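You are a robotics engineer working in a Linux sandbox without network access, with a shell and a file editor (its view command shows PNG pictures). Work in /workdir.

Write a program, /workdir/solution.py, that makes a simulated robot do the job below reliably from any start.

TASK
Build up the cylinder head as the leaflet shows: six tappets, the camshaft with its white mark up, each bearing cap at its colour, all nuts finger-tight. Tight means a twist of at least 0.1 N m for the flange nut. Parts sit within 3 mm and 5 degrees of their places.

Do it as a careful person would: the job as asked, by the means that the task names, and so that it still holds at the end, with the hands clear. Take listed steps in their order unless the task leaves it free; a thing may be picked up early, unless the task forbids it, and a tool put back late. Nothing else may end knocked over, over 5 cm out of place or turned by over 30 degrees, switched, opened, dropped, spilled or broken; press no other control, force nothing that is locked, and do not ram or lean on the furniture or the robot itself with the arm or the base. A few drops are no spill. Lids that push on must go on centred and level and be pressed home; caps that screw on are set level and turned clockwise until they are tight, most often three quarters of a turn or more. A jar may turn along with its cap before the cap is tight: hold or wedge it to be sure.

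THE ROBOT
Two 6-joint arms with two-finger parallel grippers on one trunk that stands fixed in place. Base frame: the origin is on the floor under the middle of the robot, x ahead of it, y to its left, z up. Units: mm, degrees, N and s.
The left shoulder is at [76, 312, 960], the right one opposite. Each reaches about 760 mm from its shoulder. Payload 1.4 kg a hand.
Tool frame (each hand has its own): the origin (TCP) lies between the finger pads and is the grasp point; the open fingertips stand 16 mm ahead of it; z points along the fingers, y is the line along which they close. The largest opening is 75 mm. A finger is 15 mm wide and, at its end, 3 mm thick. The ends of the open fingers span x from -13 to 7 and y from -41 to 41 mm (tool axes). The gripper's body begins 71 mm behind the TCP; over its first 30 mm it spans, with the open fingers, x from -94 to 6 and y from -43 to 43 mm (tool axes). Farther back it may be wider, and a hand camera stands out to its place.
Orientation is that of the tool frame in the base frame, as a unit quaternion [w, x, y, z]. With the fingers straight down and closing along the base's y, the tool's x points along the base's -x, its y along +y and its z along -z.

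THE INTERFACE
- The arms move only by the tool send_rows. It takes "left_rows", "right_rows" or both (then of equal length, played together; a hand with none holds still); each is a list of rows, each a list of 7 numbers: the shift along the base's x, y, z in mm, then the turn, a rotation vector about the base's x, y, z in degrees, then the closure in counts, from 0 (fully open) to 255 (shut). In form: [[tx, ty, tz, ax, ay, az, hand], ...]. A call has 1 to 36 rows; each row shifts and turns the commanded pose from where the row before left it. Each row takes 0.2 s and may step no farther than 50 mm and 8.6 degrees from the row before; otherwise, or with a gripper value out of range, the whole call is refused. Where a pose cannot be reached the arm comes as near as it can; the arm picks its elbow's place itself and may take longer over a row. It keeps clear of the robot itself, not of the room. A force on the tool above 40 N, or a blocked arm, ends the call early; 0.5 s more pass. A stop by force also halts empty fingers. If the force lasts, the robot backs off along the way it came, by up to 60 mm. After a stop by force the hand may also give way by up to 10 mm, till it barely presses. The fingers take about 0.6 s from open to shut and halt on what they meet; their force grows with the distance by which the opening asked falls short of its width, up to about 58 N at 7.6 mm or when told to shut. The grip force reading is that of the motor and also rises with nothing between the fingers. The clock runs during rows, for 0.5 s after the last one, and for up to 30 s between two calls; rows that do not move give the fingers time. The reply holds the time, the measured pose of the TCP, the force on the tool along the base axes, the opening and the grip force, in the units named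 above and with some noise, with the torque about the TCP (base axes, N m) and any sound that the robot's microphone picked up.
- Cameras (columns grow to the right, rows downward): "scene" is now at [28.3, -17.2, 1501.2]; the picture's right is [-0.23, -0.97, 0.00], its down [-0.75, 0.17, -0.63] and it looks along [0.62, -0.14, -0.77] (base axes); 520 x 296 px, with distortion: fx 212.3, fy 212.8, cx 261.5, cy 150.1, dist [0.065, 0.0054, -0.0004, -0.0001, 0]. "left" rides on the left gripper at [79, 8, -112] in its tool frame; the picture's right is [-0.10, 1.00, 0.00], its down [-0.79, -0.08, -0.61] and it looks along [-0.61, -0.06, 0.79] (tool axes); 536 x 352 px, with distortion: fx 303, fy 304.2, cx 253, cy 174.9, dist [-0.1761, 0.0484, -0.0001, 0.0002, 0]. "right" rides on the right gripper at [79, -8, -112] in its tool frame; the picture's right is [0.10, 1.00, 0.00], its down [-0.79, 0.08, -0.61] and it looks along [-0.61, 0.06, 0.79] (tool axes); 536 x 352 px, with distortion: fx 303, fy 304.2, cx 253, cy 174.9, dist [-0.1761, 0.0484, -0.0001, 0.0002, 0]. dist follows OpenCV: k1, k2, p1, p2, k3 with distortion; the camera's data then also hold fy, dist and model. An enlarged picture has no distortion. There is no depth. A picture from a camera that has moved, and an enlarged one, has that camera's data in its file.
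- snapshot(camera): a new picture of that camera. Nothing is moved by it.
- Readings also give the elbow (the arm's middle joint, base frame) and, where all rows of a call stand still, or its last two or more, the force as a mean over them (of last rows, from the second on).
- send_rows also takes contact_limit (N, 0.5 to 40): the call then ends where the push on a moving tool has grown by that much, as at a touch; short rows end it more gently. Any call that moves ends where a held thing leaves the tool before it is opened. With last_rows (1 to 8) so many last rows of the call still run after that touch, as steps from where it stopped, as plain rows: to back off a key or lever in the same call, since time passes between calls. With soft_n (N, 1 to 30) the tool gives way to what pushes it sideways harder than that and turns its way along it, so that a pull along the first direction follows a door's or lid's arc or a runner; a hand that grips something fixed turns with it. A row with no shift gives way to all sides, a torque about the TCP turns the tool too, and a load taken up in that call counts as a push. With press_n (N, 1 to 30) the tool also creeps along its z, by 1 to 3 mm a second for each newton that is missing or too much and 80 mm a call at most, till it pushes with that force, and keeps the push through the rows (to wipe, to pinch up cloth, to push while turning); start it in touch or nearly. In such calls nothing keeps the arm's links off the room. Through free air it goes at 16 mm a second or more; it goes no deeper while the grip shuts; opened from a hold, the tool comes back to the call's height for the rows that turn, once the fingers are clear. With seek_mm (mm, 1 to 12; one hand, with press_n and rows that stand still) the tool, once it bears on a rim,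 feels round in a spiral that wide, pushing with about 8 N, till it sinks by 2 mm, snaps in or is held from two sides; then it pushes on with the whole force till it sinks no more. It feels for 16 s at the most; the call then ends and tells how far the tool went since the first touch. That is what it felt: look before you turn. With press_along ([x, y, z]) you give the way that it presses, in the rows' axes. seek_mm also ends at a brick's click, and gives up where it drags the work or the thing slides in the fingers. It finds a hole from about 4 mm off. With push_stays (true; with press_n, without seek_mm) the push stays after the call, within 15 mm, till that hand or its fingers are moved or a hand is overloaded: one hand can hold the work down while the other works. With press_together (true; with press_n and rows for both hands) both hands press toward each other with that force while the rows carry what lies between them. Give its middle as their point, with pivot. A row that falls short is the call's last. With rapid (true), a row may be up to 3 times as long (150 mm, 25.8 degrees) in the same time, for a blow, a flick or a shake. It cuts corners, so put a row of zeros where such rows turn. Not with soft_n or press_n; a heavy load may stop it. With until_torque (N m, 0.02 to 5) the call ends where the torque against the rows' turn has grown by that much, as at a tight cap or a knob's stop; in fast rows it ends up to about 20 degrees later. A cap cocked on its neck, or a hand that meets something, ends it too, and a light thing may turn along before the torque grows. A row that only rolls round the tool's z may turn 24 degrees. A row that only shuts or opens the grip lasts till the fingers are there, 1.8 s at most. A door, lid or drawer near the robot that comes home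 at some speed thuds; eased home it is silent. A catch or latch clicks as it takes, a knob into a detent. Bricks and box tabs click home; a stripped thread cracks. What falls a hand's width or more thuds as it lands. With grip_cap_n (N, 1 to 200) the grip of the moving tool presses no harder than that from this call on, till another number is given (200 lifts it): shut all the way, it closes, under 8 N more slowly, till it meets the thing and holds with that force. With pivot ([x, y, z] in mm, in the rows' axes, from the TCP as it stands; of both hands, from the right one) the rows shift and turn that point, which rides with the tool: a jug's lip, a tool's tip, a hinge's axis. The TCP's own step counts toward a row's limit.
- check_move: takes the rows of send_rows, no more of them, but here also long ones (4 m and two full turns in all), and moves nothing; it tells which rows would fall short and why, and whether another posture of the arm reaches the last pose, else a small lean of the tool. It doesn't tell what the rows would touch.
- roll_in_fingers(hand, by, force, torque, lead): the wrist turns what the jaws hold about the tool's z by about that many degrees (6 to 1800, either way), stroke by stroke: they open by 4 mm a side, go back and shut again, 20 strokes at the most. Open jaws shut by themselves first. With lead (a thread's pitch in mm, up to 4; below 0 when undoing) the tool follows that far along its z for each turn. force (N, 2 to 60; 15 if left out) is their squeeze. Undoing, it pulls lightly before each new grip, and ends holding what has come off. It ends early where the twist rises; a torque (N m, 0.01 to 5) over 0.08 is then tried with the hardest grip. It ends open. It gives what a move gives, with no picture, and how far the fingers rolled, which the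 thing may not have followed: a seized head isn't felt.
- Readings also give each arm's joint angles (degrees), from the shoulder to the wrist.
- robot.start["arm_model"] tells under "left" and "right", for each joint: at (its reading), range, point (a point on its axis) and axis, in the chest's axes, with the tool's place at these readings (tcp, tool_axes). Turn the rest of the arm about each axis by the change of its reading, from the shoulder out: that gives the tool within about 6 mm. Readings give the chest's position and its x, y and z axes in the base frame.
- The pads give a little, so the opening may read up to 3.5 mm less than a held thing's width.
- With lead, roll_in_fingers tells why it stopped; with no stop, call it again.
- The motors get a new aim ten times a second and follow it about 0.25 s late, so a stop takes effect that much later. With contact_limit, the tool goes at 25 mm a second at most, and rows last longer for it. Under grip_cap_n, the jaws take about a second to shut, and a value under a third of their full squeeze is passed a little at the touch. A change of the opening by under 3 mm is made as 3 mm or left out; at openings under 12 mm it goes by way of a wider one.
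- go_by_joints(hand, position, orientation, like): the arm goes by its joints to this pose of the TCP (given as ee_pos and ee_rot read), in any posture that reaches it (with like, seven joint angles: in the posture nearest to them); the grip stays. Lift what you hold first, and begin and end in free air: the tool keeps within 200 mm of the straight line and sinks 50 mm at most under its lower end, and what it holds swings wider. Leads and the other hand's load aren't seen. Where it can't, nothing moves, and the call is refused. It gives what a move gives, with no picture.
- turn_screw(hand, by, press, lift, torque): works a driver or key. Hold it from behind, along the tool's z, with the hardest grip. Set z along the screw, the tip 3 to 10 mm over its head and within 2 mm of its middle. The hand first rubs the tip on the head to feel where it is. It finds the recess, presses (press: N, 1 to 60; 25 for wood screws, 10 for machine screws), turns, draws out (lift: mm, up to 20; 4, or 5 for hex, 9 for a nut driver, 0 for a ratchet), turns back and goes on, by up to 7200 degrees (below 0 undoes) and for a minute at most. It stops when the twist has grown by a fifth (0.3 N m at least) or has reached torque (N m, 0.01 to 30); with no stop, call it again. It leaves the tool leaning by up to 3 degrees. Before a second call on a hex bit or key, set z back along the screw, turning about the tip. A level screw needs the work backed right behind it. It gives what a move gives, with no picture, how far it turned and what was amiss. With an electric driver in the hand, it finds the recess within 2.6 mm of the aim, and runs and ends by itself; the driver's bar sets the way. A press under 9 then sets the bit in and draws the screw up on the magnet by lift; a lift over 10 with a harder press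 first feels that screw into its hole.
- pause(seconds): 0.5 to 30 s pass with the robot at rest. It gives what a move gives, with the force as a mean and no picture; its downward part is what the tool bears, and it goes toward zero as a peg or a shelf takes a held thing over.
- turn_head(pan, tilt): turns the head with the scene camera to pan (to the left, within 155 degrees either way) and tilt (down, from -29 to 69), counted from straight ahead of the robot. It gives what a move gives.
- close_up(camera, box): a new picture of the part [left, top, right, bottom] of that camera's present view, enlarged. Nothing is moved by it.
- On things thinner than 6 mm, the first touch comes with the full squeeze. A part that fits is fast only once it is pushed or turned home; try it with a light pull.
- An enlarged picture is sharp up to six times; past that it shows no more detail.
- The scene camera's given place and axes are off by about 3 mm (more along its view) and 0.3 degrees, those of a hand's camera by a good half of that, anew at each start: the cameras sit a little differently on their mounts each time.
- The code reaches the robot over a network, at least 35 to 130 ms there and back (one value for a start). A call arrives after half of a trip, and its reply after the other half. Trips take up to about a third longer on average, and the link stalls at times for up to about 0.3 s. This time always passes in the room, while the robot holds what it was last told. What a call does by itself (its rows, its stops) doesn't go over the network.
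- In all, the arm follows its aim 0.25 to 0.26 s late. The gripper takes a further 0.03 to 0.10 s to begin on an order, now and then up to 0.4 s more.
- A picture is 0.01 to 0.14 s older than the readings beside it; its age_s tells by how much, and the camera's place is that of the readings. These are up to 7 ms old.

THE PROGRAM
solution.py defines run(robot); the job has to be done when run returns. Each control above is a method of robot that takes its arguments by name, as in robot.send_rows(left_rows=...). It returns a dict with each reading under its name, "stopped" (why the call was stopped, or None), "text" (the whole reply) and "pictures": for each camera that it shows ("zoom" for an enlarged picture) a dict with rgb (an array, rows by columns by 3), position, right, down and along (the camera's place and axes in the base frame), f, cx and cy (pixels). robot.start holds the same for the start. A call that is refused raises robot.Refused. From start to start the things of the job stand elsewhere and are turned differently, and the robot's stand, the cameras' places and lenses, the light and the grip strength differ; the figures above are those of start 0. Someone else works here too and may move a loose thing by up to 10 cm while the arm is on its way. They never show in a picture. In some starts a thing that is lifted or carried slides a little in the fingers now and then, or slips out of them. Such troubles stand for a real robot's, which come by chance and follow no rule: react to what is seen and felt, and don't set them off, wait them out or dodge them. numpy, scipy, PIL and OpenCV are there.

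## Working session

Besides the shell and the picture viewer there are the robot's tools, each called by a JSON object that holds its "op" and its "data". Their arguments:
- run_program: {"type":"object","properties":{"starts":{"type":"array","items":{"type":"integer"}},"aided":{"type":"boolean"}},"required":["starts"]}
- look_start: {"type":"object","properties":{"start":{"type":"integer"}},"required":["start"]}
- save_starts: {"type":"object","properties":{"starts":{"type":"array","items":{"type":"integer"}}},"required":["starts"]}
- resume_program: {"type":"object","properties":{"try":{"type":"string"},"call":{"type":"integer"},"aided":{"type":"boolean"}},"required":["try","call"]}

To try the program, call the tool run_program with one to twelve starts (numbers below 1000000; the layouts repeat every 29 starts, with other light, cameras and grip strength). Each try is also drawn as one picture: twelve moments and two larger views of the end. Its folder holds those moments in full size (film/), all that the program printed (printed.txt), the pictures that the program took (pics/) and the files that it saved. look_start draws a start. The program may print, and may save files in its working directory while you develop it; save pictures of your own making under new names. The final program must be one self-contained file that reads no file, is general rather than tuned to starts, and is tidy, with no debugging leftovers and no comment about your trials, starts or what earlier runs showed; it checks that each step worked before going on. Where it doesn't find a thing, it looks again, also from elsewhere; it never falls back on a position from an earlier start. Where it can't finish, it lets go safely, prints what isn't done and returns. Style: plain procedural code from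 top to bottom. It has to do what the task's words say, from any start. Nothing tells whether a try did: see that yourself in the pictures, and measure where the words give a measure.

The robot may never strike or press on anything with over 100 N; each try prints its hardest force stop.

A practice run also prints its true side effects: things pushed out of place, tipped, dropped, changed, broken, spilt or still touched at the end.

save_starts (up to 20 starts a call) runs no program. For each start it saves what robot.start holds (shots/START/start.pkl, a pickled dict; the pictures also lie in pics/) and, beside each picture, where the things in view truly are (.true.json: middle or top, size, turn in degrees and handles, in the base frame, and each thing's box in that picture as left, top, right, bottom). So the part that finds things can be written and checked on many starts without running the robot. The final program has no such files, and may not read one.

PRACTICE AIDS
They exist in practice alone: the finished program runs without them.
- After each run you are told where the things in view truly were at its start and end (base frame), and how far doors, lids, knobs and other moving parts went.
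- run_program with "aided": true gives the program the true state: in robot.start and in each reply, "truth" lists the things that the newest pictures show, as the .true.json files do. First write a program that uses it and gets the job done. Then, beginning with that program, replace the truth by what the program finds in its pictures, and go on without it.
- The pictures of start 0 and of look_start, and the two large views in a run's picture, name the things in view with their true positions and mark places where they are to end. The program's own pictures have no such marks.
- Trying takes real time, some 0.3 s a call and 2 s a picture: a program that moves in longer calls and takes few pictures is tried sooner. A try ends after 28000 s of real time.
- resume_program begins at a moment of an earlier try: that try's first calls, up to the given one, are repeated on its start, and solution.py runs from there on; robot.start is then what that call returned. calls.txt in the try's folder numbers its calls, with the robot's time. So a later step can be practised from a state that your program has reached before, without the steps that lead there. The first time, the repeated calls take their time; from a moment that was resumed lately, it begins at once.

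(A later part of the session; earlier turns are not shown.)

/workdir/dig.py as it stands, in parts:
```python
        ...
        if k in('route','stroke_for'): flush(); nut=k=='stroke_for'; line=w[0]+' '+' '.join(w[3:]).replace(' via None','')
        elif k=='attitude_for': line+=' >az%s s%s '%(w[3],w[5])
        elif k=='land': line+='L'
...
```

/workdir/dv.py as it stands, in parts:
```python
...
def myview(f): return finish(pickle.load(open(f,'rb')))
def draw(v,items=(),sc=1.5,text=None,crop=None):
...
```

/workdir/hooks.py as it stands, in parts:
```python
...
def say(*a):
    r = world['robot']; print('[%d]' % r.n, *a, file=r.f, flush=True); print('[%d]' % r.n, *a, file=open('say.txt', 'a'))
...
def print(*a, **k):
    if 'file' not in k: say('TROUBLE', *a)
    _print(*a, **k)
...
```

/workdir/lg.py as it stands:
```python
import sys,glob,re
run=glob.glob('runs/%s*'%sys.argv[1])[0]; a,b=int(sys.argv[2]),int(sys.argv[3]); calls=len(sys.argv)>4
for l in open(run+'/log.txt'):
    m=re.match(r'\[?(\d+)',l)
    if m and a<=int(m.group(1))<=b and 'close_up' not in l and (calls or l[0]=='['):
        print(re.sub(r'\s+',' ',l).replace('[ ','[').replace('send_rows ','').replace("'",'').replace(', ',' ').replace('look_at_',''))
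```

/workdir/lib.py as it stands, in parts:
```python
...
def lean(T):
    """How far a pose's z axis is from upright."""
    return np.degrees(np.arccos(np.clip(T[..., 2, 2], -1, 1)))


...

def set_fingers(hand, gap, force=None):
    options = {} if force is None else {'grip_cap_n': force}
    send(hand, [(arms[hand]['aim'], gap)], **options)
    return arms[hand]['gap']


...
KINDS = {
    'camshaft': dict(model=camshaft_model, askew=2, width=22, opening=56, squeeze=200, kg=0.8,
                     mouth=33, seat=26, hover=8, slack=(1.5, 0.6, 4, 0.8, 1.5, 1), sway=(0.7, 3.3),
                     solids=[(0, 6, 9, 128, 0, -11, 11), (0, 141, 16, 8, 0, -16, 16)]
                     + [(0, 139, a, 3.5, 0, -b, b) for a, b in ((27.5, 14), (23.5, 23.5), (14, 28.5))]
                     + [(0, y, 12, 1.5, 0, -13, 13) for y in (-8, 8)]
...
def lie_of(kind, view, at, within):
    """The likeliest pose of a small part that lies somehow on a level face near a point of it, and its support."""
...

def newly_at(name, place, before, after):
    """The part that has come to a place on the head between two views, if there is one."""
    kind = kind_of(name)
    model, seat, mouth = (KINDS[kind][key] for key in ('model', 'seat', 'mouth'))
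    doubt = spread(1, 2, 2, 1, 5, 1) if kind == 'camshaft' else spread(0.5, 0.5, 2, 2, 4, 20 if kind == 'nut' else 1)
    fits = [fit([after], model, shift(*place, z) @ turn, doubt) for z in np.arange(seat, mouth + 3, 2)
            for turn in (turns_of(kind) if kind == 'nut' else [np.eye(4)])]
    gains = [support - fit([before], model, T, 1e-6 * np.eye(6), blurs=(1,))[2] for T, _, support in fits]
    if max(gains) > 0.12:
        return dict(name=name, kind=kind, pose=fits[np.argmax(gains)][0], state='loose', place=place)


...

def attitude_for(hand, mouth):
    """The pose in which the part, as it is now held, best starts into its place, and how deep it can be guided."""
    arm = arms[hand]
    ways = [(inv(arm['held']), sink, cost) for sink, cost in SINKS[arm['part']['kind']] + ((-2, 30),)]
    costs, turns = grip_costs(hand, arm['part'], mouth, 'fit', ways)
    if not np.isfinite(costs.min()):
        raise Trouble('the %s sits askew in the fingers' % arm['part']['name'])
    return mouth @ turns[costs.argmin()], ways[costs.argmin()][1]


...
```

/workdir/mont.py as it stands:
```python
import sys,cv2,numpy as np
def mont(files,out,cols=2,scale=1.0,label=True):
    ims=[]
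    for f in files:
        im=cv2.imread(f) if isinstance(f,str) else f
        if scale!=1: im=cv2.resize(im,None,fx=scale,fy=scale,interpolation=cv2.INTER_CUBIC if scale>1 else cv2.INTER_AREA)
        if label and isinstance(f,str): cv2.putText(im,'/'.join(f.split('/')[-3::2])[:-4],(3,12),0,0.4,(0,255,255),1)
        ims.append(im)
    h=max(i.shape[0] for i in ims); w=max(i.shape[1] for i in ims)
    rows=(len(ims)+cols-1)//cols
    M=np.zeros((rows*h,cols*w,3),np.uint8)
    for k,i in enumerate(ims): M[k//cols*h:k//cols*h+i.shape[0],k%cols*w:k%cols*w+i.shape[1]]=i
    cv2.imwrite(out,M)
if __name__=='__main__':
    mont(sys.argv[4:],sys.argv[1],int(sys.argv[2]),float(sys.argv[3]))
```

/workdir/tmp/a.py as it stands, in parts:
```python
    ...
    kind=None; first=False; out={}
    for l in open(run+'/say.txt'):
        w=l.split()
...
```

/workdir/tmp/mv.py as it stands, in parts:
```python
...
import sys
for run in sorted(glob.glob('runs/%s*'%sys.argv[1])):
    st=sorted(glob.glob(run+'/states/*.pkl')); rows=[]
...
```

```bash
cd /workdir && cat > dig2.py <<'E'
import sys,glob,re
# dig2.py RUN_startS from to : plans, looks, troubles
run=glob.glob('runs/%s*'%sys.argv[1])[0]; a,b=int(sys.argv[2]),int(sys.argv[3]); line=''; first=False
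def out():
    global line
    if line: print(re.sub(r'\s+',' ',line).replace('[ ','[').replace('. ',' ').replace('.]',']'))
    line=''
for l in open(run+'/say.txt'):
    w=l.split()
    if len(w)<2 or not l.startswith('[') or not a<=int(w[0][1:-1])<=b: continue
    k=w[1]; r=' '.join(w[2:]); r=re.sub(r'(-?\d+)\.\d+',r'\1',r) if k in('landing',) else r
    if k=='route' and w[2]!='none': out(); line=w[0]+' '+re.sub(r'-> \[[^]]*\]|via None|cpu \d+|via \[[^]]*\] (?=RESCUE)|=====','',r); first=True
    elif k=='lie_of': m=re.match(r'(\w+) (\d+) (\[.*\]) (\S+) (\S+)',r); line+=' lie#%s:%s/%s'%(m[2],m[4],m[5])
    elif k=='look_at' and first: first=False; line+=' look '+re.sub(r'\[[^]]*\]',lambda m:re.sub(r'\.\d*','',m[0]),r)
    elif k=='set_fingers': line+=' g'+w[2]
    elif k=='landing': line+=' land '+r
    elif k=='attitude_for': line+=' >az%s s%s '%(w[3],w[5])
    elif k=='land': line+='L'
    elif k=='work_in': line+='w'
    elif k=='vantage': line+=' V'
    elif k=='newly_at' and w[2]!='None': line+=' | in'
    elif k in('TROUBLE','NOTE'): line+=' !!'+w[0]+re.sub(r'At the [a-z ]*:','',r)[:50]
    elif k=='STEP': out(); line=w[0]+' STEP '+r
out()
E
./py dig2.py 032_start66 0 2000
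```

```text
[37] STEP tappet (0, 100) 41.0
[38] tappet [83 219] left az 10 tilt 45 lie#42:0.64/179 look True 0.63 [81 220 -77] lean 1 g24.4 !![50]drop at [-34 149 -10] g32.8 g0.0 !![53] forced slip g13.9 lie#66:0.52/90
[67] tappet [-24 234] left az -60 tilt 45 lie#71:0.62/179 look True 0.6 [-23 234 -78 ] lean 1 g24.6 >az-90 s7 L | in lie#107:0.5/90
[107] STEP tappet (0, 60) 132.8
[108] tappet [-19 343] left az 0 tilt 10 lie#112:0.58/179 look True 0.56 [-17 344 -75] lean 1 g24.6 !![120]drop at [-58 279 -3] g32.8 g0.0 !![123] forced slip g13.9 lie#136:0.5/90
[137] tappet [-130 282] left az -50 tilt 10 lie#141:0.46/1 look False 0.48 [-127 280 -78] lean 179
[141] tappet [-127 280] lean 179 right az 45 tilt 50 RESCUE lie#149:0.48/178 look True 0.48 [-132 280 -74] lean 178 g24.9 land [-104 -7 -75 ] lean 89 tilt -40
[161] tappet [-101 -4] lean 87 left az -30 tilt 45 RESCUE lie#169:0.52/90 look True 0.52 [-88 -15 -75] lean 87 g24.9 land [-128 -7 -75 ] lean 89 tilt 45 !![180] the tappet has slipped out g20.0 lie#195:0.52/90
[196] tappet [-134 -32] right az 120 tilt -10 lie#201:0.48/90 look False 0.2 [-132 -29 -74] lean 90
[201] tappet [-122 -35] lean 89 left az -27 tilt 50 RESCUE lie#209:0.56/93 look False 0.5 [-133 -33 -74] lean 91
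[209] tappet [-144 -27] lean 90 left az -29 tilt 25 RESCUE lie#213:0.48/93 look True 0.46 [-133 -35 -76] lean 88 g24.9 land [-128 -7 -74] lean 91 tilt 25
[229] tappet [-128 -11] lean 90 right az 89 tilt 50 RESCUE lie#236:0.58/100 look True 0.57 [-122 -20 -75 ] lean 90 g24.6 land [-116 -7 -88 ] lean 0 tilt -39
[251] tappet [-112 -4] right az 130 tilt -10 lie#256:0.66/0 look True 0.66 [-111 -5 -75] lean 0 g24.6 >az-70 s7 Lw | in lie#294:0.5/90
[294] STEP tappet (0, 20) 447.3
[295] tappet [106 369] left az 20 tilt 38 lie#298:0.49/179 look True 0.48 [105 370 -75] lean 1 g24.6 !![308]drop at [6 281 36] g32.5 g0.0 !![311] forced slip g13.9 lie#324:0.48/90
[325] tappet [42 339] left az 30 tilt 38 lie#329:0.51/1 look True 0.51 [43 339 -75] lean 1 g24.6 >az-90 s7 Lw | in lie#365:0.49/90
[365] STEP yellow cap (0, 0) 549.3
[366] yellow cap [63 -458] right az -95 tilt 30 lie#370:0.69/2 look True 0.69 [62 -465 -77] lean 2 g11.3 !![381]drop at [-40 -324 22] g19.4 g0.0 !![384] forced slip g13.9 lie#397:0.49/90 lie#398:0.46/90 V lie#403:0.16/90 lie#404:0.82/90 !![404] no hand can bri
[584] yellow cap [-121 -292] lean 179 right az 72 tilt 50 RESCUE lie#587:0.39/176 look True 0.33 [-119 -292 -79] lean 176L !![592] the yellow cap is not where it was g74.8 lie#606:0.49/90 lie#607:0.46/90 !![607]Giving up the yellow cap could not be fitted lie#
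[616] STEP blue cap (0, -80) 888.3
[617] blue cap [-14 -225] right az -7 tilt 20 lie#621:0.64/1 look True 0.64 [-11 -227 -80] lean 1 g11.3 !![631]drop at [-88 -135 36] g19.1 g0.0 !![634] forced slip g13.9 lie#647:0.48/88 lie#648:0.58/96 lie#649:0.49/90 lie#650:0.72/94 lie#651:0.46/90 lie#652:0.
[653] blue cap [-154 -146] lean 93 right az -45 tilt -5 RESCUE lie#656:0.66/90 look True 0.64 [-157 -153 -79] lean 91 g17.4 land [-71 -218 -77] lean 94 tilt -5
[672] blue cap [-70 -218] lean 94 right az 91 tilt 40 RESCUE lie#675:0.54/90 look True 0.51 [-70 -226 -79] lean 91L g0.0 !![686] the fingers have missed the blue cap g13.9 lie#699:0.57/90 lie#700:0.46/90 lie#701:0.47/90
[702] blue cap [-83 -214] lean 89 right az -88 tilt -20 RESCUE lie#705:0.62/88 look True 0.61 [-79 -225 -80] lean 89L g0.0 !![715] the fingers have missed the blue cap g13.9 lie#728:0.47/89 lie#729:0.46/90 V lie#734:0.23/89 lie#735:0.24/179 lie#736:0.79/2 lie#
[801] blue cap [-54 -198] lean 90 right az -83 tilt -40 RESCUE lie#805:0.6/92 look True 0.69 [-51 -206 -79] lean 92L !![810] the blue cap is not where it was g74.8 lie#824:0.46/90 lie#825:0.46/90 V lie#831:0.25/1 lie#832:0.39/92 lie#833:0.22/89 lie#834:0.41/90
[874] blue cap [-51 -192] lean 91 right az -3 tilt 15 RESCUE lie#878:0.56/90 look True 0.56 [-50 -200 -79 ] lean 90 g9.6 !![881] the fingers have missed the blue cap g23.5 lie#894:0.46/90 lie#895:0.47/90 !![895]Giving up the blue cap could not be fitted lie#90
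[904] STEP nut (24, 0) 1315.7
[905] nut [-153 24] right az 94 tilt 20 lie#909:0.62/0 look True 0.62 [-152 24 -85] lean 0 g12.2 !![917]drop at [-138 17 -1] g20.3 g0.0 !![920] forced slip g13.9 lie#933:0.47/90 lie#934:0.46/90
[935] nut [-137 17] right az 93 tilt 20 lie#939:0.64/0 look True 0.64 [-136 17 -85 ] lean 0 g12.2 >az30 s2 Lw | in | in lie#976:0.45/90 lie#977:0.47/89
[977] STEP nut (-24, 0) 1417.1
[978] nut [-136 115] right az 71 tilt 20 lie#982:0.65/0 look True 0.64 [-134 115 -84] lean 0 g12.2 !![994]drop at [-136 80 41] g20.3 g0.6 !![997] forced slip g14.5 lie#1010:0.45/90 lie#1011:0.46/90
[1012] nut [-136 77] right az 90 tilt 20 lie#1016:0.62/0 look True 0.62 [-133 77 -85] lean 0 g12.2 >az30 s2 Lw | in | in lie#1050:0.46/90 lie#1051:0.46/90
[1051] STEP nut (24, -80) 1522.3
[1052] nut [-240 120] right az 92 tilt 20 lie#1056:0.59/0 look True 0.6 [-237 121 -84] lean 0 g13.9 !![1069]drop at [-192 84 44] g22.0 g0.6 !![1072] forced slip g14.5 lie#1085:0.47/90 lie#1086:0.46/90
[1087] nut [-193 82] right az 87 tilt 20 lie#1091:0.6/0 look True 0.6 [-190 83 -84] lean 0 g13.9 >az20 s2 Lw | in | in lie#1127:0.46/90 lie#1128:0.47/89
```

```bash
cd /workdir && cat > tmp/l.py <<'E'
# l.py RUN kind n... : lie_of result drawn on views
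from dv import *
import sys,re
run=glob.glob('runs/%s*'%sys.argv[1])[0]; L={}
for l in open(run+'/say.txt'):
    m=re.match(r'\[\d+\] lie_of (\w+) (\d+) \[(.*)\]',l)
    if m: L[int(m[2])]=(m[1],[float(x) for x in m[3].split()])
ims=[]
for n in map(int,sys.argv[2:]):
    v=myview(run+'/my/%04d.pkl'%n)
    if n in L:
        k,at=L[n]; T,s=lie_of(k,v,at,(24 if k=='cap' else 10) if v['tag']!='look_at' else 15); items=[(KINDS[k]['model'],T)]; t='%d %.2f l%d'%(n,s,lean(T))
    else: items=[];t=n
    ims.append(cv2.resize(draw(v,items,.75,t),(390,240)))
mont(ims,'tmp/a.png',4)
E
./py tmp/l.py 032_start66 66 397 398 404 587 592 647 650 675 679 683 685 805 810 878 880 2>&1 | tail -3; ls runs/032_start66/my | awk '$1>"0670" && $1<"0690"' | tr '\n' ' '; ./py lg.py 032_start66 672 686 c
```

```text
    def myview(f): return finish(pickle.load(open(f,'rb')))
                                             ~~~~^^^^^^^^
FileNotFoundError: [Errno 2] No such file or directory: 'runs/032_start66/my/0679.pkl'
0675.pkl 0677.pkl 0681.pkl 672 {right_rows: 5} t 990.3 ([400.9 -279.1 790.8] [-0.4 -0.6 -3.0] [0.0 -0.05 -0.02] 45.2 0.2 [3 44 0 91 54 89 3]) [] 
[672] let_go 
[672] put_down 
[672] route ===== blue cap [-70. -218.] lean 94 -> [0. 0.] right az 91 tilt 40 via [-116. 212.] RESCUE 
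673 {right_rows: 16} t 994.4 ([402.8 -282.1 784.8] [-0.3 -0.6 1.4] [-0.08 0.02 -0.04] 75.1 0.0 [-9 36 0 107 48 52 -102]) [] 
674 {right_rows: 1} t 995.3 ([403.2 -282.1 784.6] [0.4 0.1 0.9] [-0.05 0.06 -0.01] 75.1 0.1 [-9 36 0 107 47 52 -102]) [] 
[675] lie_of cap 675 [-70. -227. -88.] 0.54 90 
[675] look_at True 0.51 [-70.66 -226.61 -79.57] lean 91 
676 {right_rows: 5} t 999.7 ([402.0 -282.2 775.0] [3.2 -0.6 -0.6] [0.09 -0.03 0.0] 75.1 0.0 [-7 36 0 109 44 54 -100]) [] 
[677] look_at True 0.55 [-69.58 -226.53 -78.99] lean 90 
678 {right_rows: 17} t 1004.0 ([417.2 -283.2 780.0] [-2.2 0.5 -0.5] [-0.02 -0.04 0.01] 75.1 0.0 [-8 35 0 109 41 54 -100]) [] 
[678] nudge [0. -0.67 0. -2.88 -0.55 -0.19] [0. -0.92 -0.01 -2.89 -0.52 -0.08] 
679 {right_rows: 5} t 1005.7 ([415.6 -282.9 777.1] [0.3 -0.3 -0.7] [-0.02 -0.05 0.01] 75.1 0.0 [-8 35 0 109 41 54 -100]) [] 
[679] nudge [0. 0.45 0. 0. 0. 0. ] [0. 0.51 -0. 0.01 0. 0. ] 
[679] settle 0.57 [-57.72 -233.64 -49.62] 
680 {right_rows: 6} t 1007.5 ([414.1 -282.5 773.0] [-1.6 -0.6 11.8] [-0.08 0.28 0.13] 74.8 0.1 [-8 37 0 108 42 53 -100]) [] 
[680] land [-59.12 -232.58 -54.05] [0.12 3.2 0.83 -0.65 0.55 -0.25] 
[681] look_at True 0.56 [-70.3 -225.31 -80.31] lean 90 
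682 {right_rows: 17} t 1011.9 ([414.4 -280.8 772.9] [0.9 -1.4 8.4] [-0.02 0.28 0.08] 74.8 0.1 [-7 37 0 107 43 54 -101]) [] 
[682] nudge [1.05 2.81 0. 0.36 2.14 -1.48] [0.46 0.63 -1.29 1.69 0.66 -0.98] 
683 {right_rows: 17} t 1015.9 ([413.8 -279.3 773.1] [-1.0 -1.7 7.6] [0.04 0.22 0.08] 74.8 0.0 [-7 38 0 106 45 54 -102]) [] 
[683] nudge [0.59 2.93 0. 0.45 1.54 -1.73] [0.4 0.39 -0.77 1.34 0.41 -1.51] 
684 {right_rows: 17} t 1020.0 ([413.5 -278.9 772.7] [1.4 -1.3 7.9] [0.0 0.25 0.08] 74.8 0.0 [-7 38 0 105 46 54 -102]) [] 
[684] nudge [0.25 2.97 0. 0. 1.21 0. ] [0.11 0.61 -0.93 1.15 0.11 0. ] 
685 {right_rows: 17} t 1024.0 ([413.5 -278.7 772.3] [0.4 -1.6 9.8] [0.0 0.28 0.09] 74.8 0.1 [-7 39 0 104 47 54 -103]) [] 
[685] nudge [0.19 2.9 0. 0. 1.21 -0.68] [0.1 0.51 -0.76 0.94 0.17 -0.49] 
[685] settle 13.01 [-59.53 -229.32 -55.14] 
686 {right_rows: 1 grip_cap_n: 40} t 1026.9 ([414.6 -275.0 772.1] [-2.7 -0.2 6.8] [0.02 -0.01 -0.02] 0.0 2.7 [-6 39 0 105 46 54 -103]) [] 
[686] set_fingers 0.0 
[686] TROUBLE At the blue cap: the fingers have missed the blue cap 
```

```bash
cd /workdir && ./py tmp/l.py 032_start66 66 397 398 404 587 592 647 650 675 677 681 705 805 810 878 880 2>&1 | tail -3
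```

```text
(no output)
```

View /workdir/tmp/a.png

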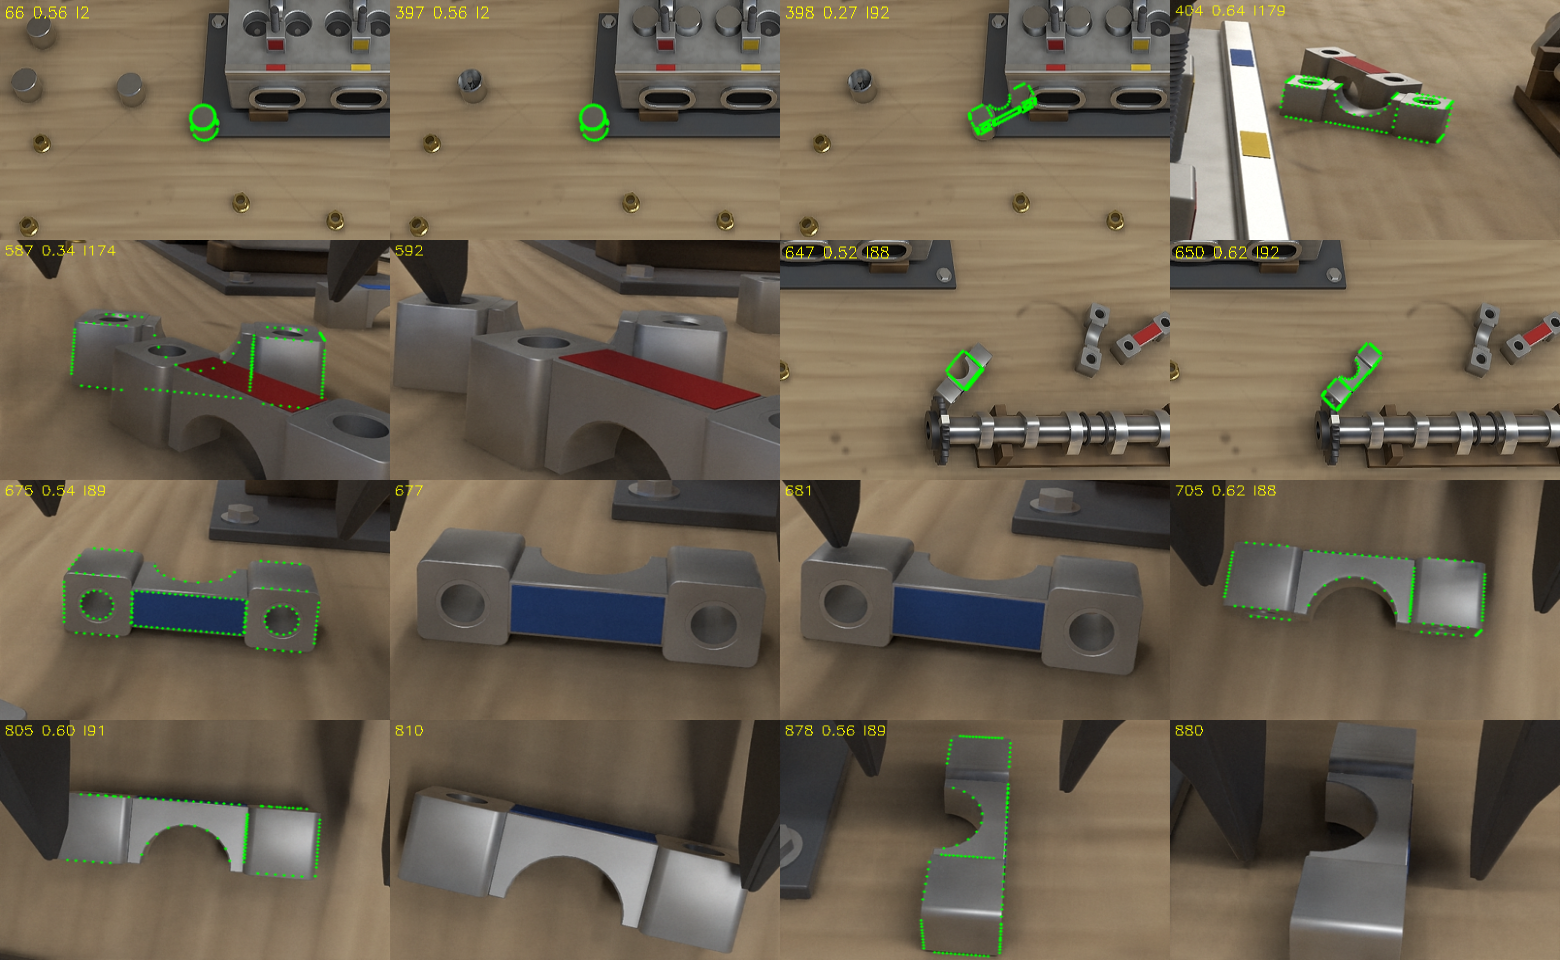

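```bash
cd /workdir && sed -i "s/line+=' lie#%s:%s\/%s'%(m\[2\],m\[4\],m\[5\])/line+=' lie#%s:%s\/%s'%(m[2],m[4],m[5]) if len(sys.argv)>4 else ''/" dig2.py && for s in 71 78 76; do ./py dig2.py 032_start$s 0 2000 | grep -E "RESCUE|False|slipped|not go" | sed 's/ forced slip//; s/drop at \[[^]]*\]//' | cut -c1-210 | head -24; echo; done
```

```text
[105] tappet [-160 124] left az -70 tilt 10 look False 0.19 [-157 122 -73 ] lean 89
[109] tappet [-170 121] lean 89 left az 7 tilt 0 RESCUE look True 0.46 [-158 120 -75] lean 88 g24.8 !![124] g32.9 g0.0 !![127] g14.0
[179] tappet [-141 89] left az -100 tilt 38 look False 0.25 [-139 85 -75] lean 90
[183] tappet [-151 85] lean 89 left az 6 tilt 5 RESCUE look True 0.47 [-140 85 -76 ] lean 89 g23.1 !![196] the tappet has slipped out g14.0
[210] tappet [-141 85] left az -100 tilt 38 look False 0.25 [-139 81 -76] lean 90
[214] tappet [-151 81] lean 89 left az 4 tilt 5 RESCUE look True 0.47 [-139 82 -76] lean 89 g22.0 !![227] the tappet has slipped out g14.0
[241] tappet [-140 78] left az -100 tilt 38 look False 0.26 [-139 74 -76] lean 89
[245] tappet [-151 73] lean 88 left az 6 tilt 5 RESCUE look True 0.47 [-139 75 -75] lean 87 g22.8 !![258] the tappet has slipped out g14.0
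[271] tappet [-139 72] left az -100 tilt 38 look False 0.22 [-136 70 -74] lean 90
[275] tappet [-149 70] lean 89 left az 3 tilt 5 RESCUE look True 0.47 [-138 69 -75] lean 88 g24.5 !![292] g32.5 g0.0 !![295] g14.0
[308] tappet [-28 195] left az -80 tilt 38 look True 0.56 [-26 195 -76] lean 0 g24.5 >az-80 s7 LwwLwwLww !![395] the tappet does not go in land [-113 108 -88 ] lean 0 tilt 38
[418] tappet [-124 46] right az 100 tilt 10 look False 0.22 [-123 47 -75] lean 90
[422] tappet [-136 47] lean 89 left az -88 tilt 25 RESCUE look True 0.55 [-122 46 -76] lean 90 g23.1 land [-113 96 -75] lean 90 tilt 20 !![439] the tappet has slipped out g14.0
[453] tappet [-117 -62] right az 90 tilt 10 look False 0.17 [-116 -63 -74] lean 89
[456] tappet [-126 -70] lean 88 right az 31 tilt 25 RESCUE look True 0.45 [-116 -59 -75] lean 88 g24.8 land [-125 108 -74] lean 92 tilt 20
[478] tappet [-122 112] lean 91 left az -90 tilt 45 RESCUE look True 0.62 [-121 121 -74] lean 90 g24.8 land [-110 108 -85] lean 11 tilt -35
[590] yellow cap [-100 57] lean 93 right az 7 tilt 30 RESCUE !![595] the yellow cap is not where it was g74.9 V V !![632] no hand can bring the yellow cap to its place g74.9 V V !![667] no hand can bring the ye
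[722] blue cap [-91 -149] lean 85 right az 52 tilt 30 RESCUE look True 0.45 [-87 -154 -72] lean 84 g9.8 !![733] the fingers have missed the blue cap g23.8 V V !![766] no hand can bring the blue cap to its place
[915] blue cap [-87 -305] lean 88 right az -11 tilt 20 RESCUE look True 0.52 [-84 -292 -77] lean 90 g9.8 !![926] the fingers have missed the blue cap g23.8 !![942]Giving up the blue cap could not be fitted
[951] nut [-78 -295] lean 100 right az 1 tilt 45 RESCUE !![955] the nut is not where it was g47.6

[67] tappet [-147 39] lean 88 left az -122 tilt 40 RESCUE look False 0.49 [-140 49 -74] lean 90
[71] tappet [-134 59] lean 90 right az 58 tilt 35 RESCUE look True 0.5 [-140 48 -72 ] lean 90 g24.9 land [-106 101 -83] lean 20 tilt -35
[206] tappet [-106 297] lean 88 left az -73 tilt 50 RESCUE look True 0.59 [-106 313 -73] lean 89 g24.9 !![219] g32.8 g0.0 !![222] g14.0
[238] tappet [-116 193] lean 89 left az -77 tilt 50 RESCUE look True 0.55 [-115 203 -73] lean 90 g24.9 land [-108 46 -85] lean 9 tilt -30

[282] yellow cap [-90 -259] lean 179 right az -23 tilt 5 RESCUE look True 0.48 [-89 -259 -80] lean 179 g16.8 land [-159 -53 -68] lean 178 tilt 5
[301] yellow cap [-159 -53] lean 177 left az -90 tilt 45 RESCUE look True 0.52 [-156 -55 -78] lean 176L g65.5 land [-23 340 -76] lean 96 tilt -40
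[332] yellow cap [-24 341] lean 95 left az 88 tilt 45 RESCUE look True 0.46 [-23 340 -78] lean 93L !![343] the yellow cap is not where it was g74.9
[358] yellow cap [-18 349] lean 91 left az 85 tilt 50 RESCUE look True 0.49 [-18 341 -79 ] lean 91L g65.9 land [-203 -52 -85] lean 7 tilt -35
[377] yellow cap [-204 -50] right az 134 tilt 20 look False 0.24 [-209 -52 -76] lean 1
```

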